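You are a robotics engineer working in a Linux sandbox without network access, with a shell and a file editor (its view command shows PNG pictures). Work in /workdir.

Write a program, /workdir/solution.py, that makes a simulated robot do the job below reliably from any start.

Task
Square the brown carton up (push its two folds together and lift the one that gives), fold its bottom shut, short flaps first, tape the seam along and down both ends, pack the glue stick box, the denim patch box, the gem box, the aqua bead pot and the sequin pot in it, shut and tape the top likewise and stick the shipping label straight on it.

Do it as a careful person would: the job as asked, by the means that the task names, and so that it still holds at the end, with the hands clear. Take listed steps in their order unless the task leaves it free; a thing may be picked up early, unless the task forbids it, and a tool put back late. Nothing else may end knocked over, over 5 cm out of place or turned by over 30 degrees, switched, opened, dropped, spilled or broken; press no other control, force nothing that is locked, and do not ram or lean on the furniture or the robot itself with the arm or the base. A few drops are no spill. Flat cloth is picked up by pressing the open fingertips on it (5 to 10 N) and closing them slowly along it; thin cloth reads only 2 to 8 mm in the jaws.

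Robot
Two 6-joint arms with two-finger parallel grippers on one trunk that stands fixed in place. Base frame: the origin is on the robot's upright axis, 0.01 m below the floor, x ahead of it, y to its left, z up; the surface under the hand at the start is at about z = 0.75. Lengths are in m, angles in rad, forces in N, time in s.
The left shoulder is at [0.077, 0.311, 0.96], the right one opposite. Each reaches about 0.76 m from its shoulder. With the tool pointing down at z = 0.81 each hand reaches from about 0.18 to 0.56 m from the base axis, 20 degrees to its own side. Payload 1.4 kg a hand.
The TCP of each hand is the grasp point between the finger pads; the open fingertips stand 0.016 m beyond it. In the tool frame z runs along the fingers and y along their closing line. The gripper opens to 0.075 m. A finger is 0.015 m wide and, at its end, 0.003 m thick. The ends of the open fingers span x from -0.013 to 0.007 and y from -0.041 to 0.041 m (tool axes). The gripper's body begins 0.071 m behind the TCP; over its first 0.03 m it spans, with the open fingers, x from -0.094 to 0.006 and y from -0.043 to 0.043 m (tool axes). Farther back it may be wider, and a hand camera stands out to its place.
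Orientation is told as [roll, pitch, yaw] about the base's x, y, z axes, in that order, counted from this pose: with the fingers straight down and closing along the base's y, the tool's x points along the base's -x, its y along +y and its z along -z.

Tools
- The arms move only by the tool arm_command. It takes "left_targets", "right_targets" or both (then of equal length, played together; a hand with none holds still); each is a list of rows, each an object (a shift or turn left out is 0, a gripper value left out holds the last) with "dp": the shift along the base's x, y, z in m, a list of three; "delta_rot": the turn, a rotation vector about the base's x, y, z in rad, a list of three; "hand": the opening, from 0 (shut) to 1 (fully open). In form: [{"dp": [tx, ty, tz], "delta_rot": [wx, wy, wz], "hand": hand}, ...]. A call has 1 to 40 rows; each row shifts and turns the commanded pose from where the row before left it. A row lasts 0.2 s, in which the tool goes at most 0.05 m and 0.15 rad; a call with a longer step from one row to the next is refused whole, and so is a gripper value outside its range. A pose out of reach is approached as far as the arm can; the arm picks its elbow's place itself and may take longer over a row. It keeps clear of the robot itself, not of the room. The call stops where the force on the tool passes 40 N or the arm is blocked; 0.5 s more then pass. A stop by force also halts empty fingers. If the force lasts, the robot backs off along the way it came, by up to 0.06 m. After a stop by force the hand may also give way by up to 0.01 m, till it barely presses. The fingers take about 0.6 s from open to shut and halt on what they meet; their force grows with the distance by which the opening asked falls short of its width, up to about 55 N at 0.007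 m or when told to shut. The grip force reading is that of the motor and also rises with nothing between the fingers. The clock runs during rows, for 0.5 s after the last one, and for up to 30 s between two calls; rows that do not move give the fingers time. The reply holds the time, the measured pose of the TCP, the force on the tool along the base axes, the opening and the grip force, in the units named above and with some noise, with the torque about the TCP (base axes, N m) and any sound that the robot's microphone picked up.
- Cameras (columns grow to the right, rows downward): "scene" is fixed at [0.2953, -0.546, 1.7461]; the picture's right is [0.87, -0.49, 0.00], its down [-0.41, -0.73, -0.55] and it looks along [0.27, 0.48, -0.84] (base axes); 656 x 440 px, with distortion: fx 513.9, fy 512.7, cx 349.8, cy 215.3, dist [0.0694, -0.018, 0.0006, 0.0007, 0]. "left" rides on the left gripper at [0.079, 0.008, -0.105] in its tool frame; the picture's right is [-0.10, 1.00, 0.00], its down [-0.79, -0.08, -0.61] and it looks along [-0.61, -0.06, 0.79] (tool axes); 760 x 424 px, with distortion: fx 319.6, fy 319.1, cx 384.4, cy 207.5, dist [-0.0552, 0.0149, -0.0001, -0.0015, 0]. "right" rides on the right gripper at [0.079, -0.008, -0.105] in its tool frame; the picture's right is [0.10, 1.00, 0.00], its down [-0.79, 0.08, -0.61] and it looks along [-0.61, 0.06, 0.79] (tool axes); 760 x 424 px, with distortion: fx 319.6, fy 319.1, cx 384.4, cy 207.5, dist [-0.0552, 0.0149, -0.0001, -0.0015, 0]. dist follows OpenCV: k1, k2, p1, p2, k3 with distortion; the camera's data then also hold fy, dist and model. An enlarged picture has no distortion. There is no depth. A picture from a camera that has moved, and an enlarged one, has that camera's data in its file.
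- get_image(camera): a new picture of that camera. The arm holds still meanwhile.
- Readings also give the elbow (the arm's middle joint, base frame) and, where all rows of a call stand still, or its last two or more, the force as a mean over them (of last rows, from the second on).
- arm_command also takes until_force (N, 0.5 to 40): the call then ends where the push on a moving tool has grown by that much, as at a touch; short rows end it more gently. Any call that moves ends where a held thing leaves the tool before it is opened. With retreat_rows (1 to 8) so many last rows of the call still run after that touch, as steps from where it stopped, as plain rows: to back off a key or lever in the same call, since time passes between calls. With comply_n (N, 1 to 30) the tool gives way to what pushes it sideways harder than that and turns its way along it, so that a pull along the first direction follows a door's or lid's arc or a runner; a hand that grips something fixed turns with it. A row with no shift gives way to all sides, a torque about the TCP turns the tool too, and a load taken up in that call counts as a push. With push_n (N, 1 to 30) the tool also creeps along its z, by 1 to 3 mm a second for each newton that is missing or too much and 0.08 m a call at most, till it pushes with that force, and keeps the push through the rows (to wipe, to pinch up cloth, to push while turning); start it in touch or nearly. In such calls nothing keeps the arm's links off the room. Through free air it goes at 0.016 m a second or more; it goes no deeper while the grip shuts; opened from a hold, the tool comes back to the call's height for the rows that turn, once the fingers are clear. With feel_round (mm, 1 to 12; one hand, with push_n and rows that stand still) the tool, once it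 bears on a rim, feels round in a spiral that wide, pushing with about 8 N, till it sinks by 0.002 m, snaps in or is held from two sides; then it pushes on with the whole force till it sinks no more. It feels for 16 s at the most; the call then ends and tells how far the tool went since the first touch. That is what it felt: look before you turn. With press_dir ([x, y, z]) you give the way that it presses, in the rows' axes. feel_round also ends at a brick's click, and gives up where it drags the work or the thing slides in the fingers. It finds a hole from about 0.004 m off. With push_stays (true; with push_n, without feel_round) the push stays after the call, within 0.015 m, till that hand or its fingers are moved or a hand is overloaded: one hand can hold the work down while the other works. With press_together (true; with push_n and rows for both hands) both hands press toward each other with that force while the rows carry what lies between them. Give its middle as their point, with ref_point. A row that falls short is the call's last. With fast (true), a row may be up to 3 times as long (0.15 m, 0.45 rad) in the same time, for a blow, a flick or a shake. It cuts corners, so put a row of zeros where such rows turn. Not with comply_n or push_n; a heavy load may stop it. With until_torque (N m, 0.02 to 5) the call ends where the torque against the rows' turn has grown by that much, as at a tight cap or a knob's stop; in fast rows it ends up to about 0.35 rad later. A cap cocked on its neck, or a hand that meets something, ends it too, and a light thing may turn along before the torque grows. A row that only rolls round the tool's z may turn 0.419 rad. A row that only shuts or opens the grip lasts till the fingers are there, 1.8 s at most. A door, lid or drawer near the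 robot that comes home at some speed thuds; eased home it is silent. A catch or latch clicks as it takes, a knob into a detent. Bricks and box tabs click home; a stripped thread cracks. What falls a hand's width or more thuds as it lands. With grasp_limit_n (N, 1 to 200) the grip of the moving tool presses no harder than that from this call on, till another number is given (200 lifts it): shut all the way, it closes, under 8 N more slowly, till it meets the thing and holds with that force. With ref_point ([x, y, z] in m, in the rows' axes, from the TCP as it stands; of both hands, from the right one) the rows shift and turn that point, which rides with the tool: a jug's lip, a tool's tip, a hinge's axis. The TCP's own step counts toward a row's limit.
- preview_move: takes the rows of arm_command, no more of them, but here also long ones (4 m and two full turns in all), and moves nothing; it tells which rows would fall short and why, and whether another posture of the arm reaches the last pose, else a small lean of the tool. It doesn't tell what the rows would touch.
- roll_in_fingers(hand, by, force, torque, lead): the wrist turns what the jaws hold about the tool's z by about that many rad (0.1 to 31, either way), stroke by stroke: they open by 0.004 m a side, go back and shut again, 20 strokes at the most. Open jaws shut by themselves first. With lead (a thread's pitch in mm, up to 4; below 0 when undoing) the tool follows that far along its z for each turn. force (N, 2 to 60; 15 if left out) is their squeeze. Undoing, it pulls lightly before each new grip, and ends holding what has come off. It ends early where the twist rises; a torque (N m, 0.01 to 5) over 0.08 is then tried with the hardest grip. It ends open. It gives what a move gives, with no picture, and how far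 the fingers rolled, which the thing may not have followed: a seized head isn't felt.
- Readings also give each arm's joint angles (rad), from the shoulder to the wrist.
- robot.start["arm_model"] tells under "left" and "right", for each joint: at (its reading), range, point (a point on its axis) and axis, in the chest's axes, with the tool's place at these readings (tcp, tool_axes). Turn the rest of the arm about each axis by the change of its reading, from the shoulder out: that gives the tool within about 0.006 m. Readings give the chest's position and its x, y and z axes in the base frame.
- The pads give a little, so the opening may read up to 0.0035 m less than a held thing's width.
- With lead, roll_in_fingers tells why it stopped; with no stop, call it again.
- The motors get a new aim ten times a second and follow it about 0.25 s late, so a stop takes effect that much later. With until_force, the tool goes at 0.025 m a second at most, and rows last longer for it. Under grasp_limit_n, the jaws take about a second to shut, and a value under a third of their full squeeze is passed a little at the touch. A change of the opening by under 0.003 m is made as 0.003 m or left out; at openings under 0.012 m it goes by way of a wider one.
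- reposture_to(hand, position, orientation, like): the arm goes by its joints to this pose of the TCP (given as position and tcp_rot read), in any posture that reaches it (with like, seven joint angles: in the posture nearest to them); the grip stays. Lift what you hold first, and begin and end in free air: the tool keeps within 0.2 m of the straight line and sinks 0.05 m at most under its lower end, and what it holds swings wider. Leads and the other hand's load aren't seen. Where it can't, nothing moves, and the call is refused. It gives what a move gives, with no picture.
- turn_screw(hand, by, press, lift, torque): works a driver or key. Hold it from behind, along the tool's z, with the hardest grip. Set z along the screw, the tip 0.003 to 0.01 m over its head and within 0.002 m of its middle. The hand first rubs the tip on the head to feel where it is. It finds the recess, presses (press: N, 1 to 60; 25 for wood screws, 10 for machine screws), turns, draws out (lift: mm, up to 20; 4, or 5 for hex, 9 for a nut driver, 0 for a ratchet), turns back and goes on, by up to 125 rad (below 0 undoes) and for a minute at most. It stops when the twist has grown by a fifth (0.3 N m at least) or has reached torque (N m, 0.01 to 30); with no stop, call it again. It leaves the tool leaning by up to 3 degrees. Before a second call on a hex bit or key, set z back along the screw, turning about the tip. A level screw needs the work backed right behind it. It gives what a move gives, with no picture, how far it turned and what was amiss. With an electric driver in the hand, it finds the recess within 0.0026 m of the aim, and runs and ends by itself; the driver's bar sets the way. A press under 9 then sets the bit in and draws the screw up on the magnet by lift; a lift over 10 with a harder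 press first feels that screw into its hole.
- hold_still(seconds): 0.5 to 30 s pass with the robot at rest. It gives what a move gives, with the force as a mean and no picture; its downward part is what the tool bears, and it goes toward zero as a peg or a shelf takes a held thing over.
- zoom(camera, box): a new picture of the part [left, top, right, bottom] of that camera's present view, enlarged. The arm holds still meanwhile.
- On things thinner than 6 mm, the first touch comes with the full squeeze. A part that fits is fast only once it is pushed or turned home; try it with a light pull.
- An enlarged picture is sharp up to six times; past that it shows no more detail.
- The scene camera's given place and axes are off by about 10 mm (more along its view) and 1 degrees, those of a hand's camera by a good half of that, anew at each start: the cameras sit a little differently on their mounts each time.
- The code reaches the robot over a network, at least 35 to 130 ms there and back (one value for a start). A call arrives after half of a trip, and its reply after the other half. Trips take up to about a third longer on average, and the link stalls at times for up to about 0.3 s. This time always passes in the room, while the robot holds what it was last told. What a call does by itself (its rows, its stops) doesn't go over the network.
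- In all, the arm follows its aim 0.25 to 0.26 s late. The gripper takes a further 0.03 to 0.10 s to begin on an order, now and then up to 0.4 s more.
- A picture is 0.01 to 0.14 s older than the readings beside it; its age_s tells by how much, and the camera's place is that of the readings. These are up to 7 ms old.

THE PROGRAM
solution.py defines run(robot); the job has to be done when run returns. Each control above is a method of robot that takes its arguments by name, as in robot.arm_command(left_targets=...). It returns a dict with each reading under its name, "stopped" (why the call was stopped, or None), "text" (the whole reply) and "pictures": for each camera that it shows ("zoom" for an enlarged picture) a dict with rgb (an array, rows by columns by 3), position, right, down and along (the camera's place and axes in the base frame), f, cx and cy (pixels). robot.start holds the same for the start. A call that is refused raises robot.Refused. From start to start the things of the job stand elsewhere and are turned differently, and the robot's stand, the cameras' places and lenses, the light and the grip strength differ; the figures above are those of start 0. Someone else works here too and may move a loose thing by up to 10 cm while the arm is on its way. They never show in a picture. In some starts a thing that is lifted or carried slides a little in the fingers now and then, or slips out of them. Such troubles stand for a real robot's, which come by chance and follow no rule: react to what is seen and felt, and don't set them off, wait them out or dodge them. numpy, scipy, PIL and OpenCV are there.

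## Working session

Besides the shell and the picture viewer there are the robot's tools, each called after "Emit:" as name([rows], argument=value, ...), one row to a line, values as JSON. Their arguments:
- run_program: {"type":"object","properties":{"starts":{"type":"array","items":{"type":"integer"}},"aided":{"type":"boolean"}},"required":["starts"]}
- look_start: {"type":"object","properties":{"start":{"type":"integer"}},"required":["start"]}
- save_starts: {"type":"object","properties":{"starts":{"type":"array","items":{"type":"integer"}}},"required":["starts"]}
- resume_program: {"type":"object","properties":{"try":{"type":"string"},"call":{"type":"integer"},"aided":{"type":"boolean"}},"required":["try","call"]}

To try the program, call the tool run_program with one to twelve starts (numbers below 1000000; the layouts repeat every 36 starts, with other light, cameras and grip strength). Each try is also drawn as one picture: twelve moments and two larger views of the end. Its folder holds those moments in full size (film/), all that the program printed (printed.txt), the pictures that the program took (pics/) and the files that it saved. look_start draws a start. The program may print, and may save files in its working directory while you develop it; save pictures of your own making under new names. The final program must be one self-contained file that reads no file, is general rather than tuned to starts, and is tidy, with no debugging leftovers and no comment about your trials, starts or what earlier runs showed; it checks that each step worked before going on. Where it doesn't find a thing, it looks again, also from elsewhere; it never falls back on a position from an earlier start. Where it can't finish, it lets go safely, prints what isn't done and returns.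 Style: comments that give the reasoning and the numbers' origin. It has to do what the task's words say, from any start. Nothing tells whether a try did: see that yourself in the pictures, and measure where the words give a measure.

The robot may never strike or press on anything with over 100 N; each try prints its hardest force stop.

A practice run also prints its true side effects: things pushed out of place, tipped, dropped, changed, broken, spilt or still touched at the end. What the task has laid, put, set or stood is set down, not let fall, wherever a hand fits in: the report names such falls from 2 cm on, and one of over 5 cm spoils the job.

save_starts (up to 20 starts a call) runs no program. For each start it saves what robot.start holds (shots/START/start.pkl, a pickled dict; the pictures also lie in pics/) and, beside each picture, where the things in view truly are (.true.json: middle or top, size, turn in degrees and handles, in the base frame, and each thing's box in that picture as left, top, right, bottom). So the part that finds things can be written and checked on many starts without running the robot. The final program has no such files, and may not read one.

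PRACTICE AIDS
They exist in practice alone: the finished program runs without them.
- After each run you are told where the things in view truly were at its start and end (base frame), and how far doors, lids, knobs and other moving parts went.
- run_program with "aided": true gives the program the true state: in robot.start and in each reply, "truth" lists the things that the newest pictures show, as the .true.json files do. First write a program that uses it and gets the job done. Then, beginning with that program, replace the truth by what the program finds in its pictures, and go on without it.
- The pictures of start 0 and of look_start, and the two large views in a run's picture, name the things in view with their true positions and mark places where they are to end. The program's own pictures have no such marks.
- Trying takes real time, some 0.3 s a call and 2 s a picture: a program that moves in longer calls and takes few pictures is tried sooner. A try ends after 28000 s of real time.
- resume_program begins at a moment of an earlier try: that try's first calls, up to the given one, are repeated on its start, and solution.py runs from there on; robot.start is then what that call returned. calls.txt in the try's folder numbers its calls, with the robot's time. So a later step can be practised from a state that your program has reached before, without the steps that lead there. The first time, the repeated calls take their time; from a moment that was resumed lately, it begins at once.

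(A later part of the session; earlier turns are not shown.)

```bash
cd /workdir && cat dev/k40_things.py dev/k50_bench.py
```

```text
# ----------------------------------------------------------------------------
# The things of the job (sizes in m, as measured in the pictures)
# ----------------------------------------------------------------------------
CARD = 0.0037  # thickness of the board
LONG, SHORT = 0.24, 0.17  # inner lengths of the walls
FLAP = 0.085
HINGE = vec(0.0505, 0.0468, 0.0505, 0.0468)  # from the walls' middle; the short flaps fold in under the long
FRONT_WALL, RIGHT_WALL, BACK_WALL, LEFT_WALL = range(4)
LONG_WALLS, SHORT_WALLS = (FRONT_WALL, BACK_WALL), (RIGHT_WALL, LEFT_WALL)
BOTTOM, TOP = 0, 1


class Carton:
    """Four walls that shear as a parallelogram, with a flap at each end of each.

    The frame sits in the middle of the front wall's inner face, which is the wall that the flat carton
    lies on: x points to the top end, y to the left wall and z into the carton. `corner` is the angle
    between front and left wall. `flaps[end][wall]` is 0 in line with the wall and pi/2 when shut.
    """

    def __init__(self, pose, corner=2 * DEG, flaps=np.zeros((2, 4))):
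        self.pose, self.corner, self.flaps = pose, corner, np.array(flaps, float)

    def changed(self, pose=None, corner=None, flaps=()):
        other = Carton(self.pose if pose is None else pose, self.corner if corner is None else corner, self.flaps)
        for which, angle in dict(flaps).items():
            other.flaps[which] = angle
        return other

    def sheared(self, corner):
        """With another corner angle: about its middle if it stands, else on the wall that it lies on."""
        other, lowest = self.changed(corner=corner), self.walls().p[:, 2].argmin()
        if self.up is None:
            return other.changed(self.walls()[lowest] @ other.walls()[lowest].inv() @ self.pose)
        return other.changed(self.pose.shifted(self.middle.p - other.middle.p))

    def put(self, middle, height):
        """With its middle over and turned like `middle`, and its lowest point at that height. Lying, it presses the flaps under it flat."""
        other = self.changed(middle @ self.middle.inv() @ self.pose)
        stiff = other.boxes()[:4 if abs(middle.R[2, 0]) < 0.05 else None]
        return other.changed(other.pose.shifted((height - stiff.corners()[..., 2].min()) * EZ))

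    def left_to_right(self, walls):
        return dict(zip(SIDES, sorted(walls, key=lambda wall: -self.walls().p[wall, 1])))

    def walls(self):
        """Frames like the carton's own, in the middle of each wall's inner face."""
        side = SHORT * vec(0, -np.cos(self.corner), np.sin(self.corner))
        middles = [ZERO, (side - LONG * EY) / 2, side, (side + LONG * EY) / 2]
        return self.pose @ Pose(middles, rot(-EX, vec(0, self.corner, np.pi, np.pi + self.corner)))

    def flap_frames(self):
        """Frames [end][wall] in the middle of each crease: x along the flap, z out of its inner face."""
        end = vec(-1, 1)[:, None]
        turn = rot(EZ, vec(np.pi, 0)[:, None]) @ rot(-EY, self.flaps)
        return self.walls() @ Pose(vec(end * HINGE, 0, -CARD / 2), turn)

    def boxes(self):
        """The four walls, the four bottom flaps and the four top flaps."""
        widths = vec(LONG, SHORT, LONG, SHORT) / 2
        walls = Boxes(self.walls() @ Pose(-CARD / 2 * EZ), vec(HINGE, widths, CARD / 2))
        flaps = Boxes(self.flap_frames() @ Pose(FLAP / 2 * EX), np.tile(vec(FLAP / 2, widths - 0.003, CARD / 2), (2, 1)))
        return walls + flaps

    @property
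    def middle(self):
        """The carton's axes, at its centre."""
        return Pose(self.walls().p.mean(0), self.pose.R)

    @property
    def is_flat(self):
        return self.corner < 10 * DEG

    @property
    def is_open(self):
        """Whether it stands with its upper long flaps up, so that one can see into it."""
        return self.up is not None and self.flaps[self.up, LONG_WALLS].max() < 25 * DEG

    @property
    def up(self):
        """The end that points up; None if the carton lies on a wall."""
        return None if abs(self.pose.R[2, 0]) < 0.7 else int(self.pose.R[2, 0] > 0)

    @property
    def lid(self):
        """The middle of the standing carton's upper face: x along the seam to the left, z up."""
        along = self.pose.R[:, 1] * np.sign(self.pose.R[1, 1] - 0.7 * self.pose.R[0, 1])
        return Pose(self.middle.p + (HINGE[0] + CARD / 2) * EZ, axes(EZ, along))


# The tape gun's frame lies on the table under the roll's hub, x along the handle toward the roller.
GUN_HANDLE = Boxes.spanning((-0.188, -0.06, -0.038, -0.016, 0.015, 0.044))
GUN_SHAPE = GUN_HANDLE + Boxes.spanning((-0.054, 0.054, -0.04, 0.04, 0, 0.058), (-0.04, 0.04, -0.054, 0.054, 0, 0.058),
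                                        (0.04, 0.119, -0.07, -0.01, 0, 0.058))
ROLLER, ROLLER_RADIUS = vec(0.106, -0.057, 0.029), 0.0125
GUN_WEIGHT, GUN_CENTRE = 3.7, vec(-0.01, -0.012, 0.025)
LABEL_LONG, LABEL_WIDE = 0.114, 0.076
LABEL_CORNERS = vec(*grid((-LABEL_LONG / 2, LABEL_LONG / 2), (-LABEL_WIDE / 2, LABEL_WIDE / 2)), 0)
LABEL_ON_FEEDER = Pose((-0.027, 0, 0.075))  # its near end stands out by 0.024
FEEDER_SHAPE = Boxes.spanning((-0.06, 0.06, -0.059, 0.059, 0, 0.076), (-0.085, -0.06, -0.04, 0.04, 0.072, 0.076))
BOARD_HEIGHT = 0.008
BOARD_SHAPE = Boxes.spanning((-0.15, 0.15, -0.095, 0.095, 0, BOARD_HEIGHT))
CARTON, GUN, FEEDER, BOARD = "carton", "tape gun", "label feeder", "board"
ITEMS = {"aqua bead pot": (0.048, 0.048, 0.038), "sequin pot": (0.048, 0.048, 0.038), "gem box": (0.07, 0.046, 0.026),
         "denim patch box": (0.1, 0.052, 0.022), "glue stick box": (0.11, 0.042, 0.024)}
# An item that has slipped from the hand may lie in another way, which is then part of its name.
WAYS_TO_LIE = _, UPSIDE_DOWN, ON_ITS_SIDE = "", " (upside down)", " (on its side)"
ITEM_OF = {item + how: item for item in ITEMS for how in WAYS_TO_LIE}
ITEM_SIZES = {item + how: (x, z, y) if how == ON_ITS_SIDE else (x, y, z) for item, (x, y, z) in ITEMS.items() for how in WAYS_TO_LIE}
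SHAPES = {GUN: GUN_SHAPE, FEEDER: FEEDER_SHAPE, BOARD: BOARD_SHAPE,
          **{name: Boxes.spanning((-x / 2, x / 2, -y / 2, y / 2, 0, z)) for name, (x, y, z) in ITEM_SIZES.items()}}


# ----------------------------------------------------------------------------
# The bench: what is known about the table, and moves that respect it
# ----------------------------------------------------------------------------
REST = {side: Pose((0.27, -MIRROR[side] * 0.46, 1.02), down(0, 15 * DEG)) for side in SIDES}


def leverage(name, pose):
    """Where a hand that holds a thing pushes, and with what force and where it holds it up. Only the tape gun's weight counts."""
    return (pose @ ROLLER, (GUN_WEIGHT * EZ, pose @ GUN_CENTRE)) if name == GUN else (TIP, (ZERO, ZERO))


class Bench:
    def __init__(self, robot):
        self.robot, self.arms = robot, Arms(robot)
        self.mounts = {side: read_pose(robot.start, side).inv() @ camera_pose(robot.start["pictures"][side], side) for side in SIDES}
        self.mount_errors, self.gains = dict.fromkeys(SIDES, Pose()), {}
        self.table, self.carton = 0.75, None
        self.places = {}  # pose of each thing in SHAPES that stands on the table
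        # Until the table has been surveyed, all that is low over it or far back counts as taken.
        self.clutter = Boxes.spanning((0.15, 1.2, -1, 1, 0.7, 0.845), (0.56, 1.2, -1, 1, 0.7, 1.05))
        self.edge = Pose()  # on the table's front edge, x pointing across the table
        self.load = {side: NO_BALLS for side in SIDES}
        self.gun_home, self.packed = None, set()
        self.last_ways = {}  # for each thing, the ends of the way that a hand last took it
        self.label_grip = None  # the right fingertips' pose on the label while they hold it
        self.held = {}  # for each loaded hand: the thing's name, its pose in the hand and the place that it came from

    def supposing(self, **changes):
        other = copy.copy(self)
        vars(other).update(changes)
        return other

    def without(self, thing):
        return self.supposing(places={name: place for name, place in self.places.items() if name != thing})

    def view(self, side):
        picture = self.robot.get_image(camera=side)["pictures"][side]
        reading = {side: camera_pose(picture, side) @ self.mounts[side].inv()}
        view = View(picture, side, {k: self.arms.joints(k, reading.get(k)) for k in SIDES}, {k: self.arms.opening(k) for k in SIDES},
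                    self.mounts[side] @ self.mount_errors[side])
        if side in self.gains:
            name_colours(view, self.gains[side])
        return view

    def views(self, *sides):
        self.wait(0.5)  # a picture is up to 0.14 s older than its readings, so the arms have to be at rest
        return [self.view(side) for side in sides or SIDES]

    def look(self, at, eyes, distance):
        """Views of a point, each hand's from about the direction that `eyes` gives for it."""
        azimuth, elevation, far, roll = grid(np.arange(0, 360, 20) * DEG, np.arange(15, 90, 10) * DEG, (0.8, 1, 1.2), np.arange(-180, 180, 20) * DEG)
        out = vec(np.cos(azimuth) * np.cos(elevation), np.sin(azimuth) * np.cos(elevation), np.sin(elevation))
        # The point is to show above the fingers, which fill much of the picture's lower half.
        cameras = Pose(at + out * distance * far[:, None], axes(-out, np.cross(EZ, out)) @ rot(EZ, roll) @ rot(EX, -0.2))
        options = {}
        for side, eye in eyes.items():
            tools = cameras @ (self.mounts[side] @ self.mount_errors[side]).inv()
            detour = length(arm_posture(side, tools)[0] - arm_posture(side, self.arms.aim[side])[0])
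            options[side] = tools[:, None], (10 * (1 - out @ unit(eye)) + 10 * (far - 1) ** 2 + 0.15 * detour
                                             + excess(self.obstacles().distance(tools.p), 0.09, -0.02))
        openings = {side: self.arms.width[side] if len(self.load[side]) else FULL_OPENING for side in eyes}
        self.travel(step_of(self.choose("look at the work", options, openings), 0), openings)
        return self.views(*eyes)

    def slab(self):
        return Boxes.spanning((0.15, 1.2, -1, 1, self.table - 0.1, self.table))

    def things(self, names):
        return sum((SHAPES[name].at(self.places[name]) for name in names if name in self.places), Boxes())

    def obstacles(self):
        return self.clutter + self.things(self.places) + self.slab() + (self.carton.boxes() if self.carton else Boxes())

    def arm(self, side, opening=None, push=None):
        """An arm as it is now, or with another opening or push."""
        point, burden = leverage(*self.held.get(side, (None, None))[:2])
        return Arm(side, self.arms.width[side] if opening is None else opening, self.load[side],
                   [(self.arms.push[side] if push is None else push, point), burden], self.arms.berth)

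    def free_air(self, side, opening=None):
        return Space(self.arm(side, opening), self.obstacles(), other=self.arm(OTHER[side]).at(self.arms.aim[OTHER[side]]))

    def weigh(self, options, openings, cartons=None, touched=(CARTON,), alone=False, pushes=()):
        """Score and plan: the best stroke for each hand in `options` (strokes and their costs), the hands keeping clear of each other.

        `openings` and `pushes` hold for whole strokes or step by step. `cartons` lists the carton's boxes step by step, and
        `touched` names what the fingertips may meet. With `alone`, the other hand will be out of the way.
        """
        steps = next(iter(options.values()))[0].shape[1]
        work, avoid = self.slab() + self.things(touched), self.clutter + self.things(set(self.places) - set(touched))
        scenes = [(avoid, work + boxes) if CARTON in touched else (avoid + boxes, work) for boxes in cartons or [self.carton.boxes()] * steps]
        openings, pushes = {**self.arms.width, **openings}, {**self.arms.push, **dict(pushes)}
        arms = {side: [self.arm(side, *state) for state in zip(np.broadcast_to(openings[side], steps), np.broadcast_to(pushes[side], (steps, 3)))]
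                for side in SIDES}

        def best(side, beside):
            others = [None] * steps if beside is None else map(Arm.at, arms[OTHER[side]], beside)
            index, score = best_stroke([Space(arm, *scene, other) for arm, scene, other in zip(arms[side], scenes, others)], *options[side])
            return options[side][0][index], score

        plans = []
        for first in options:
            second = OTHER[first]
            stroke, score = best(first, None if alone or second in options else [self.arms.aim[second]] * steps)
            plans.append((score, {first: stroke}))
            if second in options:
                answer, more = best(second, stroke)
                plans[-1] = score + more, {first: stroke, second: answer}
        return min(plans, key=lambda scored: scored[0])

    def decide(self, what, plans):
        score, plan = min(plans, key=lambda scored: scored[0])
        if score >= HOPELESS:
            raise Failed(f"there is no way to {what}")
        return plan

    def choose(self, what, *args, **kwargs):
        return self.decide(what, [self.weigh(*args, **kwargs)])

    def travel(self, goals, widths=None):
        """Bring the hands to their goals through free air, one after the other. Jaws shut beforehand and open afterwards."""
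        arms = self.arms
        for side, goal in goals.items():
            width = (widths or {}).get(side, arms.width[side])
            if width < arms.width[side]:
                arms.jaws({side: width})
            space = self.free_air(side)
            if OTHER[side] in list(goals)[1:] and Space(space.arm, Boxes(), other=space.other).spare(arm_posture(side, goal)[0]) < 0.01:
                self.rest(OTHER[side])
                space = self.free_air(side)
            with contextlib.suppress(Failed):
                arms.move({side: space.route(arms.aim[side], goal)})
            self.check_hold(side)
            if length(arms.aim[side].p - goal.p) > 1e-4 or (arms.pose(side).gap(goal) > (0.012, 0.06)).any():
                arms.anchor(side)
                arms.move({side: space.route(arms.aim[side], goal)})
                self.check_hold(side)
            if width > arms.width[side]:
                arms.jaws({side: width})

    def check_hold(self, side):
        """Jaws that have lost what they held run shut."""
        if side in self.held and self.arms.opening(side) < 0.015:
            raise Failed(f"the {self.forget_hold(side)} is no longer in the {side} hand")

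    def note_hold(self, side, name, pose, origin):
        self.held[side], self.load[side] = (name, pose, origin), SHAPES[name].at(pose).balls()
        self.arms.point[side], self.arms.burden[side] = leverage(name, pose)

    def forget_hold(self, side):
        self.load[side], (self.arms.point[side], self.arms.burden[side]) = NO_BALLS, leverage(None, None)
        name, _, origin = self.held.pop(side)
        self.last_ways[ITEM_OF.get(name, name)] = origin.p, self.arms.aim[side].p
        return name

    def take(self, side, name, at, width, force):
        """From just above it, grip a thing where it is `width` wide, and lift it."""
        self.arms.move({side: self.arms.aim[side].toward(at, 0.4)}, speed=0.06)
        self.arms.settle(side)
        self.arms.move({side: at}, speed=0.05)
        self.arms.jaws({side: 0}, grasp_limit_n=force)
        require(-0.005 < self.arms.opening(side) - width < 0.006, f"the jaws missed the {name}")
        origin = self.places.pop(name)
        self.note_hold(side, name, at.inv() @ origin, origin)
        self.arms.move({side: at.shifted(0.045 * EZ)}, speed=0.06)
        self.check_hold(side)

    def set_down(self, side, place):
        at = place @ self.held[side][1].inv()
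        self.travel({side: at.shifted(0.04 * EZ)})
        self.arms.move({side: at}, speed=0.05)
        self.places[self.forget_hold(side)] = place
        self.arms.press({side: ZERO})
        self.arms.jaws({side: self.arms.opening(side) + 0.025})
        self.arms.move({side: at @ Pose(-0.06 * EZ)}, speed=0.1)

    def touch_table(self, goals):
        """Set the fingertips on the table under their goals. Returns the shifts by which it is higher than the pictures said."""
        low = {side: goal.shifted((self.table - 0.004 - (goal @ TIP)[2]) * EZ) for side, goal in goals.items()}
        self.arms.move({side: pose.shifted(0.022 * EZ) for side, pose in low.items()}, speed=0.06)
        self.arms.settle(*goals, tolerance=0.003, tries=3)
        self.arms.move(low, speed=0.04)
        return {side: np.clip((self.arms.pose(side) @ TIP)[2] - self.table, -0.004, 0.006) * EZ for side in goals}

    def withdraw(self, side):
        """Draw a hand straight away from whatever it is at, upward or backward."""
        here = self.arms.aim[side]
        ways = unit(np.vstack([vec(*grid(*[(-1, 0, 1)] * 3)) + 0.6 * (EZ - here.R[:, 2]), EZ, -here.R[:, 2]]))
        strokes = here.shifted(ways[:, None] * np.linspace(0.01, 0.06, 6)[:, None])
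        space = self.free_air(side, self.arms.opening(side))
        q, room = arm_posture(side, strokes)
        if space.spare(arm_posture(side, here)[0]) < 0.01:
            spare = np.minimum(space.spare(q), 0.01)
            merit = spare.mean(1) + 3 * spare.min(1) + np.minimum(room.min(1), 0) + 0.005 * ways @ (EZ - here.R[:, 2])
            self.arms.move({side: strokes[merit.argmax()]}, speed=0.06)

    def rest(self, *sides):
        self.travel({side: REST[side] for side in sides or SIDES})

    def wait(self, seconds):
        for part in np.diff(np.linspace(0, seconds, int(seconds // 30) + 2)):
            self.arms.reply = self.robot.hold_still(seconds=float(part))


def step_of(plan, index):
    return {side: stroke[index] for side, stroke in plan.items()}


# Joint angles in degrees, mirrored for the two arms. Between them the views cover the whole table, and
# they show the well-textured back of the room with each joint near both ends of its travel.
SURVEY = DEG * np.array([
    (-40, -10, 95, 65, 75, -60), (-30, 0, 85, 75, 95, -75), (30, 0, 80, 75, 80, -15), (20, 20, 55, 75, 80, -15),
    (25, 10, 65, 75, 95, 55), (25, -5, 95, 70, 80, 60), (5, 0, 105, 70, 20, 55), (-40, 0, 150, 70, 15, 35),
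    (-40, -20, 155, -10, 25, -45), (-35, -15, 150, -35, 65, -40), (50, -15, 150, -15, 130, 10),
    (30, 10, 160, -65, 120, -100), (45, -20, 125, 60, 145, -95), (0, -10, 100, 60, 130, 0)])


def calibrate(bench):
    """Look round with both hands and measure the errors of their readings. Returns the corrected views and the features seen."""
    arms, views = bench.arms, []

    def assume(errors):
        for side, error in zip(SIDES, errors):
            arms.sent[side] = arms.sent[side].shifted(error[12:] - ROOT_SHIFT[side])
            JOINT_ZERO[side], bench.mount_errors[side], ROOT_SHIFT[side] = error[:6], nudge(error[6:12]), error[12:]
            arms.aim[side] = arms.pose(side)

    assume(np.zeros((2, len(ARM_ERROR))))
    bench.rest()
    for q in SURVEY:
        bench.travel({side: tool_pose(side, q) for side in SIDES}, dict.fromkeys(SIDES, 0))
        views += bench.views()
    errors, features = adjust_bundle(views, bench.mounts)
    assume(errors)
    for view in views:
        view.joints = {side: q + JOINT_ZERO[side] for side, q in view.joints.items()}
        view.pose = tool_pose(view.side, view.joints[view.side]) @ bench.mounts[view.side] @ bench.mount_errors[view.side]
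    return views, features
```

```bash
cd /workdir && cat dev/k90_label.py dev/k95_main.py
```

```text
# ----------------------------------------------------------------------------
# The label
# ----------------------------------------------------------------------------
LABEL_OPENING, LABEL_GRIP, LABEL_PRESS = 0.025, 25.0, 6.0
LABEL_BITE = 0.014  # so far the jaws reach over the 0.024 that stand out from the feeder
LABEL_PITCH = 15 * DEG  # level fingers would bring the wrist onto the table
LABEL_HANG = LABEL_LONG - LABEL_BITE
HANGING_LABEL = Boxes.spanning((-0.04, 0.05, -0.035, 0.035, -0.004, 0.004)).at(Pose(-0.02 * EZ, rot(EY, 25 * DEG)))
# The label droops from the jaws. It lands on its far edge, and the jaws come down round that edge by these angles.
LAYING = vec(45, 32, 20, 10, 4) * DEG


def laying_stroke(goal, tips):
    """The fingertips' poses `tips` on the label, led to where the label lies at `goal`, and then drawn off it."""
    arc = vec(LABEL_HANG * (1 - 0.99 * np.cos(LAYING)), 0, 0.99 * LABEL_HANG * np.sin(LAYING))
    off = np.r_[np.zeros(len(arc)), 1][:, None] * (0.008 * EZ - 0.03 * tips.R[..., None, :, 2])
    return goal @ Pose(tips.p[..., None, :] + np.vstack([arc, arc[-1]]) + off, (rot(EY, 20 * DEG) @ tips.R)[..., None, :, :]) @ Pose(-TIP)


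def label_places(bench):
    """Lengthwise on a long flap, clear of the seam."""
    return bench.carton.lid @ planar(*grid((0, -0.035, 0.035), (-0.044, 0.044), [0], (0, np.pi)))


def plan_taking_label(bench):
    """The best scored plan for taking the label in a grip with which it can also be laid."""
    slant, face = grid(np.arange(-50, 51, 5) * DEG, (-1, 1))
    corner = 0.003 * np.abs(np.sin(slant))  # at a slant, one corner of the tips goes ahead
    tips = Pose(vec(LABEL_BITE - LABEL_LONG / 2 - corner, -0.022 * np.sin(slant), 0), rot(EZ, slant) @ axes(EX, face[:, None] * EY))
    pitched = Pose(tips.p, rot(EY, LABEL_PITCH) @ tips.R)[:, None].shifted([(-0.04, 0, 0.004), ZERO, (-0.015, 0, 0.075)])
    taking, plans = bench.places[FEEDER] @ LABEL_ON_FEEDER @ pitched @ Pose(-TIP), []
    for goal in label_places(bench):
        laying = laying_stroke(goal, tips)
        strokes = Pose(np.hstack([taking.p, laying.p]), np.hstack([taking.R, laying.R]))
        plans.append(bench.weigh({RIGHT: (strokes, 2 * slant**2)}, {RIGHT: 0.012}, touched=(CARTON, FEEDER), alone=True))
    return min(plans, key=lambda scored: scored[0])


def dabs(goal, places, opening):
    """Ways for the left hand to come down, go over and onto each of the places along the label and rise again, and their costs."""
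    tips = goal @ vec(np.pad(np.repeat(places, 2), 1, "edge"), 0, np.r_[0.045, np.tile((0.022, 0), len(places)), 0.045])
    crosswise = ATTITUDES[:, 2, 1] ** 2 + (ATTITUDES[..., 1] @ goal.R[:, 0]) ** 2
    return Pose(tips, ATTITUDES[:, None]) @ Pose(-TIP), tilt(ATTITUDES) ** 2 + (opening > 0) * 100 * crosswise


def plan_laying(bench, goal):
    bench, stroke = bench.supposing(load=dict.fromkeys(SIDES, NO_BALLS)), laying_stroke(goal, bench.label_grip)
    score, plan = bench.weigh({RIGHT: (stroke[None], 20 * abs((bench.carton.lid.inv() @ goal).p[0]))}, {RIGHT: 0.012}, alone=True)
    if score >= HOPELESS:
        return score, None
    more, hold = bench.weigh({RIGHT: (stroke[None, [-2] * 6 + [-1] * 2], 0), LEFT: dabs(goal, (0.042, 0.018, -0.006), 0)},
                             {RIGHT: 0.012, LEFT: 0}, pushes={LEFT: -LABEL_PRESS * EZ})
    return score + more, (plan, goal, hold[LEFT])


def grip_on_label(bench, hand):
    tips = (bench.places[FEEDER] @ LABEL_ON_FEEDER).inv() @ hand @ Pose(TIP)
    return Pose(tips.p * (1, 1, 0), rot(-EY, LABEL_PITCH) @ tips.R)


def rate_labelling(bench):
    score, plan = plan_taking_label(bench)
    holding = bench.supposing(label_grip=grip_on_label(bench, plan[RIGHT][1]))
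    return score + min(plan_laying(holding, goal)[0] for goal in label_places(bench))


def labelling_wish(x, y, yaw):
    """The hand comes in low from the right, where the feeder stands."""
    return ((x - 0.47) / 0.06) ** 2 + ((y - 0.05) / 0.06) ** 2 + ((yaw - 35) / 30) ** 2


def measure_feeder(bench):
    """The feeder's place, height included, as the label on it shows it from three sides."""
    for may_have_moved in (True, False):
        label = bench.places[FEEDER] @ LABEL_ON_FEEDER
        views = sum((bench.look(label.p, {RIGHT: label.R @ eye}, 0.24) for eye in ((-0.7, 0.7, 1), (-0.7, -0.7, 1), (-1, 0, 0.5))), [])
        place, quality = fit_place(views, LOOKS[FEEDER][0], bench.places[FEEDER], *LOOKS[FEEDER][1:3], height=0.004)
        if quality > GOOD_FIT:
            return place
        require(may_have_moved, "the label can't be made out on its feeder")
        if not locate(bench, [FEEDER], views, label.p, 0.15):
            find(bench, FEEDER, label.p)


def take_label(bench):
    """Pinch the label off its feeder."""
    arms, label = bench.arms, bench.places[FEEDER] @ LABEL_ON_FEEDER
    stroke = bench.decide("take the label", [plan_taking_label(bench)])[RIGHT]
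    bench.travel({RIGHT: stroke[0]}, {RIGHT: LABEL_OPENING})
    arms.move({RIGHT: stroke[0].toward(stroke[1], 0.5)}, speed=0.04)
    arms.settle(RIGHT)
    # Jaws that don't shut fully have caught the feeder's lip as well, so the label is nearer than it looked.
    for nearer in np.outer((0, -0.006, -0.012), label.R[:, 0]):
        arms.move({RIGHT: stroke[1].shifted(nearer)}, speed=0.03)
        arms.settle(RIGHT, tries=2)
        arms.jaws({RIGHT: 0}, grasp_limit_n=LABEL_GRIP)
        if arms.opening(RIGHT) < 0.002:
            break
        arms.jaws({RIGHT: LABEL_OPENING})
    else:
        raise Failed("the jaws catch on the feeder")
    grip = grip_on_label(bench, arms.pose(RIGHT).shifted(-nearer))
    arms.move({RIGHT: stroke[2].shifted(nearer)}, speed=0.04)
    # In the jaws the label is edge-on to the camera and too thin to feel, but the feeder shows whether it is gone.
    view, = bench.views(RIGHT)
    require((sample(view.colours, view.project(label @ patch(0.05, 0.055, 0)), HIDDEN) & PALE > 0).mean() < 0.3, "the label stayed on its feeder")
    bench.label_grip, bench.load[RIGHT] = grip, HANGING_LABEL.at(stroke[1].inv() @ label).balls()


def dab(bench, stroke):
    """Press spot by spot, since rubbing would drag the carton along. The last press stays."""
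    for k in range(1, len(stroke) - 1, 2):
        bench.arms.move({LEFT: stroke[max(k - 2, 1):k + 1:2]}, speed=0.06, push={LEFT: ZERO})
        bench.arms.move({LEFT: stroke[k + 1]}, speed=0.03, push={LEFT: -LABEL_PRESS * EZ})


def lay_label(bench):
    """Bring the label from its feeder onto the lid. Returns its pose there."""
    arms = bench.arms
    if bench.label_grip is None:
        bench.rest(LEFT)
        bench.places[FEEDER] = measure_feeder(bench)
        if rate_labelling(bench) > 6:
            bring_carton(bench, None, rate_labelling, labelling_wish)
            bench.rest(LEFT)
            bench.places[FEEDER] = measure_feeder(bench)
        take_label(bench)
    plan, goal, hold = approach(bench, CARTON, "stick the label on", lambda: [plan_laying(bench, goal) for goal in label_places(bench)], 0)
    stroke = plan[RIGHT]
    arms.settle(RIGHT)
    bench.label_grip, bench.load[RIGHT] = None, NO_BALLS
    arms.move({RIGHT: stroke[1:-1]}, speed=0.03)
    bench.travel({LEFT: hold[0]}, {LEFT: 0})
    dab(bench, hold)
    # The glue clings to the lower finger, which is drawn out from under the label while that is held.
    arms.move({RIGHT: stroke[-2].shifted(0.004 * EZ)}, {RIGHT: 0.012}, speed=0.01)
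    arms.move({RIGHT: stroke[-1]}, speed=0.02)
    arms.move({LEFT: hold[-1]}, speed=0.06, push={LEFT: ZERO})
    return goal


def label_on_lid(bench):
    """Look at the carton for the label's pose; None if it isn't there."""
    views = find_carton(bench)
    place, quality = max((fit_place(views, convex(LABEL_CORNERS), goal, PALE, CARDBOARD) for goal in label_places(bench)[::2]), key=lambda fit: fit[1])
    return place if quality > 0.3 else None


def stick_label(bench):
    arms = bench.arms
    goal = label_on_lid(bench) if bench.label_grip is None else None
    if goal is None:
        goal = lay_label(bench)
    bench.rest(RIGHT)
    for opening in (0.016, 0.054):
        row = bench.choose("press the label on", {LEFT: dabs(goal, np.linspace(0.046, -0.046, 5), opening)}, {LEFT: opening})[LEFT]
        bench.travel({LEFT: row[0]}, {LEFT: opening})
        dab(bench, row)
        arms.move({LEFT: row[-1]}, speed=0.06, push={LEFT: ZERO})
    place = label_on_lid(bench)
    require(place is not None, "the label is not on the carton")
    require(abs(wrap(place.yaw - bench.carton.lid.yaw, np.pi)) < 7 * DEG, "the label is not straight")


# ----------------------------------------------------------------------------
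# The job
# ----------------------------------------------------------------------------
def taping_wish(x, y, yaw):
    """The left hand fits beside the gun only with the seam at a slant, which grows with the carton's place to the left."""
    return ((x - 0.445) / 0.03) ** 2 + ((y + 0.05) / 0.06) ** 2 + ((yaw - 54 - 120 * y) / 7) ** 2


def rate_closing(bench):
    folded = bench.carton.sheared(np.pi / 2).changed(flaps={(bench.carton.up, SHORT_WALLS): 85 * DEG})
    return rate_taping(bench.supposing(carton=folded)) + plan_tuck(bench.supposing(carton=folded))[0]


def fold_short_flaps(bench, end):
    if bench.carton.up is None:
        square_up(bench)
    bring_carton(bench, end, lambda there: plan_fold(there, 125 * DEG)[0] + rate_closing(there), taping_wish)
    # One that is more than some 15 degrees short of level jams the long flaps.
    for depth, enough in ((125, 77), (130, 77), (130, 74), (None, 72)):
        if bench.carton.flaps[end, SHORT_WALLS].min() > enough * DEG:
            return
        require(depth, "a short flap springs back")
        if plan_fold(bench, depth * DEG)[0] > 3:
            bring_carton(bench, end, lambda there: plan_fold(there, depth * DEG)[0], wish_to_stay(bench))
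        was_jammed = depth > 125 and bench.carton.flaps[end, SHORT_WALLS].min() < 45 * DEG
        if bench.carton.flaps[end, LONG_WALLS].max() > (1 if was_jammed else 7) * DEG and bench.carton.flaps[end, SHORT_WALLS].min() < 15 * DEG:
            bend_flaps(bench, [dict(zip(SIDES, LONG_WALLS[::order])) for order in (1, -1)], APART)
        # Pushed by fingertips, the open tube would shear until its short flaps stand between the long ones.
        for wall in SHORT_WALLS if end == BOTTOM else ():
            if bench.carton.flaps[end, wall] < 15 * DEG:
                bend_flaps(bench, [{side: wall} for side in SIDES], INWARD)
        fold_pair(bench, depth * DEG)


def shut_long_flaps(bench, end):
    if bench.carton.flaps[end, LONG_WALLS].max() < 20 * DEG and bench.carton.flaps[end, SHORT_WALLS].min() < 72 * DEG:
        fold_short_flaps(bench, end)
    bring_carton(bench, end, rate_closing, taping_wish)
    for wall in LONG_WALLS:
        if (angle := bench.carton.flaps[end, wall] / DEG) < -15:
            bend_flaps(bench, [{side: wall} for side in SIDES], (*np.linspace(angle, 25, 4)[1:], 0))
    fold_long_flaps(bench)
    require(bench.carton.flaps[end, LONG_WALLS].min() > 40 * DEG, "a long flap stayed up")


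def tape(bench, end):
    if bench.carton.up != end or bench.carton.flaps[end, LONG_WALLS].min() < 40 * DEG:
        shut_long_flaps(bench, end)
    if rate_taping(bench) > 4:
        bring_carton(bench, None, rate_taping, taping_wish)
    tape_seam(bench)


JOB = [("finding the things", survey), ("laying the tape gun ready", park_gun), ("squaring the carton up", square_up),
       ("folding the short bottom flaps", lambda bench: fold_short_flaps(bench, BOTTOM)),
       ("folding the long bottom flaps", lambda bench: shut_long_flaps(bench, BOTTOM)),
       ("taping the bottom", lambda bench: tape(bench, BOTTOM)), ("turning the carton over", roll_over), ("packing", pack),
       ("folding the short top flaps", lambda bench: fold_short_flaps(bench, TOP)),
       ("folding the long top flaps", lambda bench: shut_long_flaps(bench, TOP)),
       ("taping the top", lambda bench: tape(bench, TOP)), ("sticking the label on", stick_label)]
TIDYING = "putting the tape gun back", return_gun
TRIES = 7


@contextlib.contextmanager
def reporting(what):
    """Whatever goes wrong, a failed check, a refusal or a fit without data, the hands still have to be brought to safety."""
    try:
        yield
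    except Exception as trouble:
        print(f"While {what}: {trouble}.")


def back_off(bench):
    """Stop pushing, put back what is held, let go and bring both hands to rest, as far as that goes."""
    arms = bench.arms
    for side in SIDES:
        with reporting("easing off"):
            arms.press({side: ZERO})
        arms.anchor(side)
        with contextlib.suppress(Failed):
            bench.check_hold(side)
    for side in sorted(SIDES, key=lambda side: side in bench.held):
        with reporting("letting go"):
            if not len(bench.load[side]):
                arms.jaws({side: min(arms.opening(side) + 0.03, FULL_OPENING) if arms.opening(side) > 0.001 else 0.01})
            bench.withdraw(side)
        with reporting("backing off"):
            if side in bench.held:
                bench.set_down(side, bench.held[side][2])
            bench.rest(side)


def look_again(bench):
    """After a mishap, see how the carton stands and where anything that was lost has got to."""
    require(not bench.held, "a hand is still full")
    find_carton(bench)
    if GUN not in bench.places:
        find(bench, GUN, *bench.last_ways[GUN])
    for name in set(ITEM_OF) - set(ITEMS):  # one that has tipped over is easily mistaken, and may roll
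        bench.places.pop(name, None)
    if set(ITEMS) - set(map(ITEM_OF.get, bench.places)) - bench.packed:
        take_stock(bench)


def attempt(bench, what, step):
    bench.arms.berth = 0.0
    for again in range(TRIES):
        with reporting(what):
            if again and step is not survey:
                look_again(bench)
            step(bench)
            return True
        back_off(bench)
    return False


def run(robot):
    bench = Bench(robot)
    left_over = list(itertools.dropwhile(lambda step: attempt(bench, *step), JOB))
    if bench.gun_home is not None and not attempt(bench, *TIDYING):
        left_over.append(TIDYING)
    back_off(bench)
    print("Not done: " + ", ".join(what for what, _ in left_over) + "." if left_over else "The carton is packed, taped and labelled.")
```

```bash
cd /workdir && cat dev/k65_find.py
```

```text
# ----------------------------------------------------------------------------
# Finding the things of the job
# ----------------------------------------------------------------------------
ITEM_COLOURS = dict(zip(ITEMS, (GREEN, PURPLE, PINK | RED, BLUE, YELLOW)))


def look_of_item(name):
    """Upright, a box is told by the white field on it and a pot by its white lid."""
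    (long, wide, high), colour = ITEM_SIZES[name], ITEM_COLOURS[ITEM_OF[name]]
    parts, pattern = SHAPES[name].corners(), [(patch(0.7 * long, 0.4 * wide, high), colour)]
    if "pot" in name and name.endswith(ON_ITS_SIDE):
        parts = convex(Pose(high / 2 * EZ, rot(EX, np.pi / 2)) @ ring(long / 2 - 0.001, (-wide / 2, wide / 2)))
    elif "pot" in name:
        parts = convex(ring(long / 2, vec(0, 0.008) + (high - 0.008) * (name in ITEMS)), ring(long / 2 - 0.002, (0, high)))
        if name in ITEMS:
            pattern = [(patch(long / 2, long / 2, high), PALE), (ring(long / 4, 0.004), colour)]
    elif name in ITEMS:
        rim = colour | CARDBOARD * (colour == YELLOW)  # from afar a thin yellow rim blurs into the board
        return (convex(border(0.88 * long, 0.58 * wide, high)), PALE, all_but(PALE),
                [(border(long - 0.005, wide - 0.008, high), rim), (patch(0.8 * long, 0.4 * wide, high), PALE)])
    return parts, colour | WHITE | DARK, CARDBOARD | TABLETOP, pattern


# What each thing looks like: its telling parts, the colours inside and outside their outline, and a pattern to search for.
# From afar the glue stick box's thin yellow rim blurs into the board, so it is sought last.
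LOOKS = {
    GUN: (convex(ring(0.037, 0.052), GUN_HANDLE.corners()[0]), RED, all_but(RED),
          [(ring(0.022, 0.052), RED), (ring(0.046, 0.052), CARDBOARD), (GUN_HANDLE.pose @ patch(0.11, 0.008, 0), RED)]),
    FEEDER: (convex(LABEL_ON_FEEDER @ LABEL_CORNERS), PALE, DARK | TABLETOP | BLUE,
             [(LABEL_ON_FEEDER @ border(0.1, 0.062, 0), PALE), (border(0.11, 0.11, 0.01), DARK | BLUE),
              (border(0.085, 0.094, 0.075)[np.r_[-7:8]], DARK | BLUE | MIXED)]),
    BOARD: (BOARD_SHAPE.corners(), CARDBOARD, TABLETOP,
            [(border(0.28, 0.17, 0.004), BROWN), (border(0.28, 0.17, 0.004), all_but(TABLETOP)), (border(0.32, 0.21, 0.004), TABLETOP)]),
    **{name: look_of_item(name) for name in ITEM_SIZES}}
GOOD_FIT = 0.45


def lacks_colour(name, views, place):
    """Printed matter has white fields like a box, but not its colour, which covers 6 % of a box or more."""
    if "box" not in name:
        return False
    seen = np.concatenate([view.colours[silhouette(view, SHAPES[name].at(place).corners())] for view in views])
    return (seen & ITEM_COLOURS[ITEM_OF[name]] > 0).sum() < 0.01 * (seen != HIDDEN).sum()


def sight(bench, name, views, near, reach=None):
    """Where and how well the views show a thing, if at all: about at the pose `near`, or within `reach` of that point."""
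    parts, inside, outside, pattern = LOOKS[name]
    others = bench.carton.boxes() + bench.things(set(bench.places) - {name, BOARD})
    turns = np.arange(-180, 180, 10) * DEG / (2 if name == FEEDER else 1)  # a feeder faces whoever works at it
    for _ in range(3 if reach else 1):
        place = search(views, pattern, planar(*near[:2], bench.table + 0.004, 0), reach, turns, others) if reach else near
        foot = vec(*place.p[:2], bench.table)
        on_board = name in ITEM_SIZES and bench.things([BOARD]).distance(foot) < 0.001
        place, quality = fit_place(views, parts, Pose(foot + on_board * BOARD_HEIGHT * EZ, place.R), inside, outside, others)
        # From close by much of a thing is in shade, so less is asked where it only has to be confirmed.
        confirmed = not reach and length(place.p - near.p) < 0.006 and quality > 0.25
        if confirmed or quality > GOOD_FIT and not lacks_colour(name, views, place):
            return place, quality
        others += SHAPES[name].at(place)  # something that only looks like it
    return None, 0


def locate(bench, names, views, near, reach=None):
    """Note the place of the one among `names` that the views show best. Returns whether they show any."""
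    clear = [view for view in views if not is_dazzled(bench.gains[view.side])]
    choices = itertools.product(names, [views] + [clear] * (0 < len(clear) < len(views)))
    name, place, quality = max(((name, *sight(bench, name, some, near, reach)) for name, some in choices), key=lambda fit: fit[2])
    if quality:
        bench.places[name] = place
    return quality > 0


def locate_flat_carton(bench, views, height):
    """The same for the flat carton, which also tells the table's height if that is known only within `height`."""
    flat, long, wide = Carton(Pose((0, SHORT / 2, CARD))), 2 * (HINGE[0] + FLAP), LONG + SHORT
    pattern = [(patch(long - 0.03, wide - 0.03, 0.008), BROWN), (border(long + 0.03, wide + 0.03, 0), TABLETOP)]
    others = bench.things(bench.places)
    place = search(views, pattern, Pose((0.5, 0, bench.table)), 0.5, np.arange(-90, 90, 5) * DEG, others)
    place, quality = fit_place(views, flat.boxes().corners(), place, CARDBOARD, TABLETOP, others, height)
    if quality > GOOD_FIT:
        bench.table, bench.carton = place.p[2], flat.changed(place @ flat.pose)
    return quality > GOOD_FIT


def map_table(bench, views, features):
    """The table's front edge, and boxes round all else that is on it."""
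    known = bench.carton.boxes() + bench.things(bench.places)
    colours = [colours_beside(view, known) for view in views]
    cells = vec(np.arange(0.1, 0.9, 0.01)[:, None], np.arange(-0.8, 0.8, 0.01), bench.table)
    bare, covered = [agreement(views, colours, cells, wanted) for wanted in (TABLETOP, all_but(TABLETOP))]
    # The edge is the line behind which most of the bare table lies, and least else.
    edges = planar(*grid(np.arange(0.1, 0.4, 0.005), [0], [bench.table], np.arange(-15, 16) * DEG))
    bench.edge = max(edges, key=lambda edge: (bare - covered)[:35][(edge.inv() @ cells[:35])[..., 0] > 0].sum())
    taken = ndimage.binary_opening((bare < 0.1) & (covered > 0.3) & ((bench.edge.inv() @ cells)[..., 0] > 0.02), np.ones((3, 3)))
    # Cloth lies up to 0.09 high. What is taller shows by its features.
    tall = features[(features[:, 2] > bench.table + 0.06) & (length(features - (0.6, 0, bench.table)) < 0.8) & (features[:, 0] > 0.4)]
    points = np.vstack([cells[taken] + 0.05 * EZ, tall[(length(tall[:, None] - tall) < 0.05).sum(1) > 4]])
    # What is white all along the table's end is a wall.
    white = cells[0, (agreement(views, colours, cells, WHITE | DARK)[25:55] > 0.6).mean(0) > 0.5, 1]
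    walls = Boxes.spanning(*[(0, 1.2, *sorted((beyond[np.abs(beyond).argmin()], 2 * beyond[0])), 0, 2)
                             for beyond in (white[white > 0.55], white[white < -0.55]) if len(beyond) > 3])
    points = points[((known + walls).distance(points * (1, 1, 0) + bench.table * EZ) > 0.02) & (points[:, 0] < 0.9)]
    block = np.unique(np.floor((points[:, 1:] - (0, bench.table)) / 0.1), axis=0, return_inverse=True)[1].ravel()
    parts = [points[block == k] for k in np.unique(block)]
    bench.clutter = walls + Boxes.spanning(*[np.c_[part.min(0) - (0.005, 0.01, 0.05), part.max(0) + (0.02, 0.01, 0.04)]
                                             for part in parts if length(part[:, :2]).min() < 0.87])


def survey(bench):
    def is_found(name):
        """The items are sought on their board first."""
        return BOARD in bench.places and locate(bench, [name], views, bench.places[BOARD].p, 0.2) or locate(bench, [name], views, (0.5, 0), 0.7)

    views, features = calibrate(bench)
    bench.gains = {side: white_balance(views[SIDES.index(side)::2], bench.table) for side in SIDES}
    for view in views:
        name_colours(view, bench.gains[view.side])
    for turn in (15 * DEG, -15 * DEG, None):
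        bench.places, missing = {}, CARTON
        if locate_flat_carton(bench, views, 0.02):
            missing = " and the ".join(name for name in (GUN, FEEDER, BOARD, *ITEMS) if not is_found(name))
        if not missing:
            return map_table(bench, views, features)
        require(turn, f"the {missing} can't be seen")
        for q in SURVEY[1:7]:
            bench.travel({side: tool_pose(side, q + (turn, 0, 0, 0, 0, turn)) for side in SIDES})
            views += bench.views()


# Directions from which the hands look at something: first these, and if that isn't enough, the next.
VIEWPOINTS = [{side: vec(x, -MIRROR[side] * y, 1) for side in SIDES} for x, y in ((-0.5, 0.7), (-0.6, 0.15), (0, 1.2))]


def look_about(bench, near, eyes, reach):
    """Views of the table about a point. A hand goes farther than half the `reach` to the other side only to stand in for a dazzled camera."""
    sides = [side for side in SIDES if MIRROR[side] * near[1] < reach / 2 or is_dazzled(bench.gains[OTHER[side]])]
    return bench.look(vec(*near[:2], bench.table), {side: eyes[side] for side in sides}, 0.36)


def find(bench, name, *spots):
    """Look for a thing, first near some spots and then all over the table."""
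    views = []
    for (eyes, reach), near in itertools.product(zip(VIEWPOINTS, (0.2, 0.4, 0.7)), spots):
        views += look_about(bench, near, eyes, reach)
        if locate(bench, [name], views, near, reach):
            return
    if name in ITEM_OF:  # it may have tipped over, so it counts as lost
        del bench.places[name]
        bench.last_ways.setdefault(ITEM_OF[name], (spots[0], spots[-1]))
    raise Failed(f"the {name} can't be seen")


def beside_carton(bench):
    """What may be mistaken for cardboard or hide it: the other things, the hands' loads and the wooden floor."""
    floor = Boxes.spanning((-0.5, 0, -1, 1, -0.01, 0)).at(bench.edge)
    loads = [SHAPES[name].at(bench.arms.pose(side) @ pose) for side, (name, pose, _) in bench.held.items()]
    return sum(loads, bench.things(bench.places) + floor)


def fit_carton(bench, views, guess, leeway=1.0, colours=CARDBOARD):
    """The carton as the views show it, starting from a guess, and how well that fits."""
    def state(x):
        carton = guess.sheared(guess.corner + x[3])
        return Carton(carton.pose.turned(x[2] * EZ, guess.middle.p).shifted(vec(*x[:2], 0)), carton.corner, guess.flaps + free * x[4:].reshape(2, 4))

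    # Flaps that are turned in keep the carton square. Those that it rests on and those that are shut stay as they are.
    shear = 0.3 if guess.flaps.max() < 40 * DEG else 0.03
    free = (guess.flaps < vec(89.5, 60, 89.5, 60) * DEG) & np.array([[guess.up != TOP], [guess.up != BOTTOM]]) & (not guess.is_flat)
    x, quality = fit_outline(views, lambda x: state(x).boxes().corners(), np.r_[leeway * vec(0.03, 0.03, 0.25, shear), [0.15 * leeway**0.5] * 8],
                             colours, all_but(colours) | GLARE, beside_carton(bench), (30, 20, 12, 7, 4, 4)[2 * (leeway < 1):])
    return state(x), quality


def measure_short_flaps(views, carton):
    """The open carton with its upper short flaps where their free edges show most contrast; folded in, they are no part of its outline."""
    end, angles, half = carton.up, np.arange(-80, 126, 2) * DEG, SHORT / 2 - 0.003
    rim = np.vstack([vec(FLAP, half * np.linspace(-0.85, 0.85, 20), 0), vec(*grid(np.linspace(0.03, FLAP - 0.008, 7), (-half, half)), 0)])
    out = 0.006 * np.where(rim[:, :1] == FLAP, EX, np.sign(rim) * EY)
    for wall in 2 * SHORT_WALLS:
        frames = carton.flap_frames()[end, wall] @ Pose(R=rot(-EY, angles - carton.flaps[end, wall]))
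        points, others, score = frames[:, None, None] @ np.array([rim - out, rim + out]), carton.boxes()[np.arange(12) != 4 + 4 * end + wall], 0
        for view in views:
            pixels = view.project(points)
            shade = np.log(sample(cv2.blur(view.rgb, (3, 3)), pixels, 0) + 15.0)
            colours = sample(view.colours, pixels, HIDDEN)
            contrast = np.minimum(np.abs(shade[:, 0] - shade[:, 1]).max(-1) / 0.3, 1) * (colours[:, 0] & (CARDBOARD | MIXED) > 0)
            in_sight = (colours != HIDDEN).all(1) & ~others.hide(view.pose.p, points[:, 0])
            score += (in_sight * np.clip(length(pixels[:, 0] - pixels[:, 1]) / 4 - 0.5, 0, 1) * (contrast - 0.4)).sum(1)
        score = ndimage.gaussian_filter1d(score, 1.5) - 3 * np.minimum(np.abs(angles - carton.flaps[end, wall]), 1)
        carton = carton.changed(flaps={(end, wall): angles[score.argmax()]})
    return carton


def tape_shows(views, carton):
    """Whether the seam is, all along, of a deeper colour than the card beside it (by 0.2 to 0.4 if taped) and, unlike a gap, as bright."""
    x = np.linspace(-0.1, 0.1, 11)[:, None]
    (tint, light), (card_tint, card_light) = [
        np.transpose([np.median(sample(np.dstack([view.saturation, view.rgb[..., 0]]), view.project(points), unseen), 1) for view in views])
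        for y, unseen in ((0.013, 0), (0.06, 1)) for points in [carton.lid @ vec(x, y * vec(-1, -0.7, 0.7, 1), 0)]]
    return ((tint > card_tint + 0.13) & (light > 0.85 * card_light)).any(1).all()


def measure_long_flaps(bench, views, carton):
    """The standing carton's fit, or one with quite other angles of the upper long flaps if that is clearly better."""
    best = fit_carton(bench, views, carton, 0.3)
    if carton.flaps[carton.up, SHORT_WALLS].min() > 60 * DEG and tape_shows(views, best[0]):
        return fit_carton(bench, views, best[0].changed(flaps={carton.up: np.pi / 2}), 0.3)
    for wall in LONG_WALLS:
        other = max((fit_carton(bench, views, best[0].changed(flaps={(carton.up, wall): angle * DEG}), 0.3)
                     for angle in (-50, -25, 0, 25, 50, 70, 90)), key=lambda fit: fit[1])
        best = other if other[1] > best[1] + 0.045 else best
    return best


def seek_carton(bench, views, guess):
    """Fits for a carton that is about as guessed, but may be anywhere near, turned, and sheared while it is open."""
    foot = Pose(vec(*guess.middle.p[:2], bench.table))
    for shape in [guess] + [guess.sheared(60 * DEG)] * int(guess.flaps.max() < 40 * DEG and guess.corner > 70 * DEG):
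        pattern = [(0.97 * (shape.boxes().balls(0.025)[:, :3] - foot.p), CARDBOARD)]
        place = search(views, pattern, foot, 0.35, np.arange(-90, 90, 10) * DEG, beside_carton(bench))
        for turn in np.arange(0, 180, 30) * DEG:
            yield fit_carton(bench, views, shape.changed(Pose(place.p, rot(EZ, wrap(place.yaw + turn, np.pi))) @ foot.inv() @ shape.pose))


def find_carton(bench, *other_guesses):
    """Look at the carton. If it isn't as expected, it may be as one of the other guesses; a second look has to confirm that."""
    views, guesses = [], (bench.carton, *other_guesses)
    for eyes in VIEWPOINTS:
        views += bench.look(bench.carton.middle.p, {side: eyes[side] for side in SIDES if side not in bench.held}, 0.42)
        carton, quality = fit_carton(bench, views, bench.carton)
        if quality < 0.72:
            other = max((fit for guess in guesses for fit in seek_carton(bench, views, guess)), key=lambda fit: fit[1])
            carton, quality = other if other[1] > quality + 0.03 else (carton, quality)
        if carton.up is None and carton.flaps[BOTTOM].min() > 80 * DEG:
            # Lying or upturned, its outline is much the same, but only upturned does it have the tape on top.
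            middle = Pose(carton.middle @ (FLAP / 2 * EX), axes(np.cross(carton.pose.R[:, 1], EZ), -EZ))
            upturned = fit_carton(bench, views, carton.put(middle, bench.table))
            carton, quality = upturned if tape_shows(views, upturned[0]) else (carton, quality)
        if carton.up is not None:
            carton, quality = measure_long_flaps(bench, views, carton)
        if carton.is_open:
            carton, quality = fit_carton(bench, views, measure_short_flaps(views, carton), 0.3)
        as_expected = (carton.middle.gap(bench.carton.middle) < (0.04, 0.35)).all()
        if quality > 0.4:
            bench.carton = carton
        if quality > 0.6 and (as_expected or eyes is VIEWPOINTS[-1]):
            return views
    raise Failed("the carton can't be made out")


def has_moved(bench, name, sides):
    """Look from where the hands are whether a thing is still in its place, and find it again if not."""
    views = bench.views(*sides)
    if name == CARTON:
        # From so near little of the outline shows, much of it in shade, so another place counts only if it fits clearly better.
        (_, staying), (seen, moving) = [fit_carton(bench, views, bench.carton, leeway, CARDBOARD | DARK) for leeway in (0.06, 1)]
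        if staying > 0.45 and (moving < staying + 0.05 or (bench.carton.middle.gap(seen.middle) < (0.012, 0.1)).all()):
            return False
        find_carton(bench)
        return True
    before = bench.places[name]
    if not locate(bench, [name], views, before):
        find(bench, name, before.p)
        return True
    return (before.gap(bench.places[name]) > (0.004, 0.06)).any()


def approach(bench, name, what, make_plans, opening):
    """Choose a plan and bring the hands to its start; anew if the thing has been moved by the time they are there."""
    scores = []
    for look_again in (True, True, False):
        plans = make_plans()
        scores.append(min(score for score, _ in plans))
        require(scores[-1] < scores[0] + 4, f"the {name} has got to where it is hard to reach")
        plan, *details = bench.decide(what, plans)
        bench.travel({side: REST[side] for side in SIDES if side not in plan})
        bench.travel(step_of(plan, 0), opening if isinstance(opening, dict) else dict.fromkeys(plan, opening))
        if not (look_again and has_moved(bench, name, [side for side in plan if side not in bench.held])):
            return plan, *details
```

```bash
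cd /workdir && cat dev/X dev/G dev/trk.py; dev/X 079 1019 7 12 | cut -c1-190 | head -120
```

```text
#!/bin/bash
# X run start step [step2]: the '>' lines of a step
f=/workdir/runs/$(printf %03d $1)_start$2/log.txt
awk -v a=$3 -v z=${4:-$3} '/^> STEP/{on=($3>=a&&$3<=z)} on' $f | grep -E "${G:-^>}" | sed -E 's/  +/ /g; s/\[ /[/g; s/\| seen.*[0-9] (BAD)?/\1/; s/0\./\./g' | cut -c1-${W:-150}
#!/bin/bash
for d in /workdir/runs/$(printf %03d $1)_start*; do echo "== ${d##*start}"; grep -n '^>P\|BUG\|GAVE' $d/log.txt | cut -c1-130 | sed 's/>P While //'; done | tr '\n' ' ' | sed 's/==/\n/g'; echo
# trk.py run start name : when a thing truly moved
exec(open('/workdir/dev/vw.py').read())
n,s,name=int(sys.argv[1]),int(sys.argv[2]),sys.argv[3]; last=None; ln=0
for h in hist(n,s):
    for t in h.get('truth') or []:
        if t['name']==name:
            c=np.array(t['centre']); y=[v for k,v in t.items() if 'turn' in k or 'yaw' in k]
            if last is None or length(c-last)>0.0015: print(f"#{ln}-{h['n']}",mm(c),y,end=' | ')
            last=c; ln=h['n']
print()dev/X: line 3: printf: 079: invalid octal number
awk: fatal: cannot open file `/workdir/runs/007_start1019/log.txt' for reading: No such file or directory
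```

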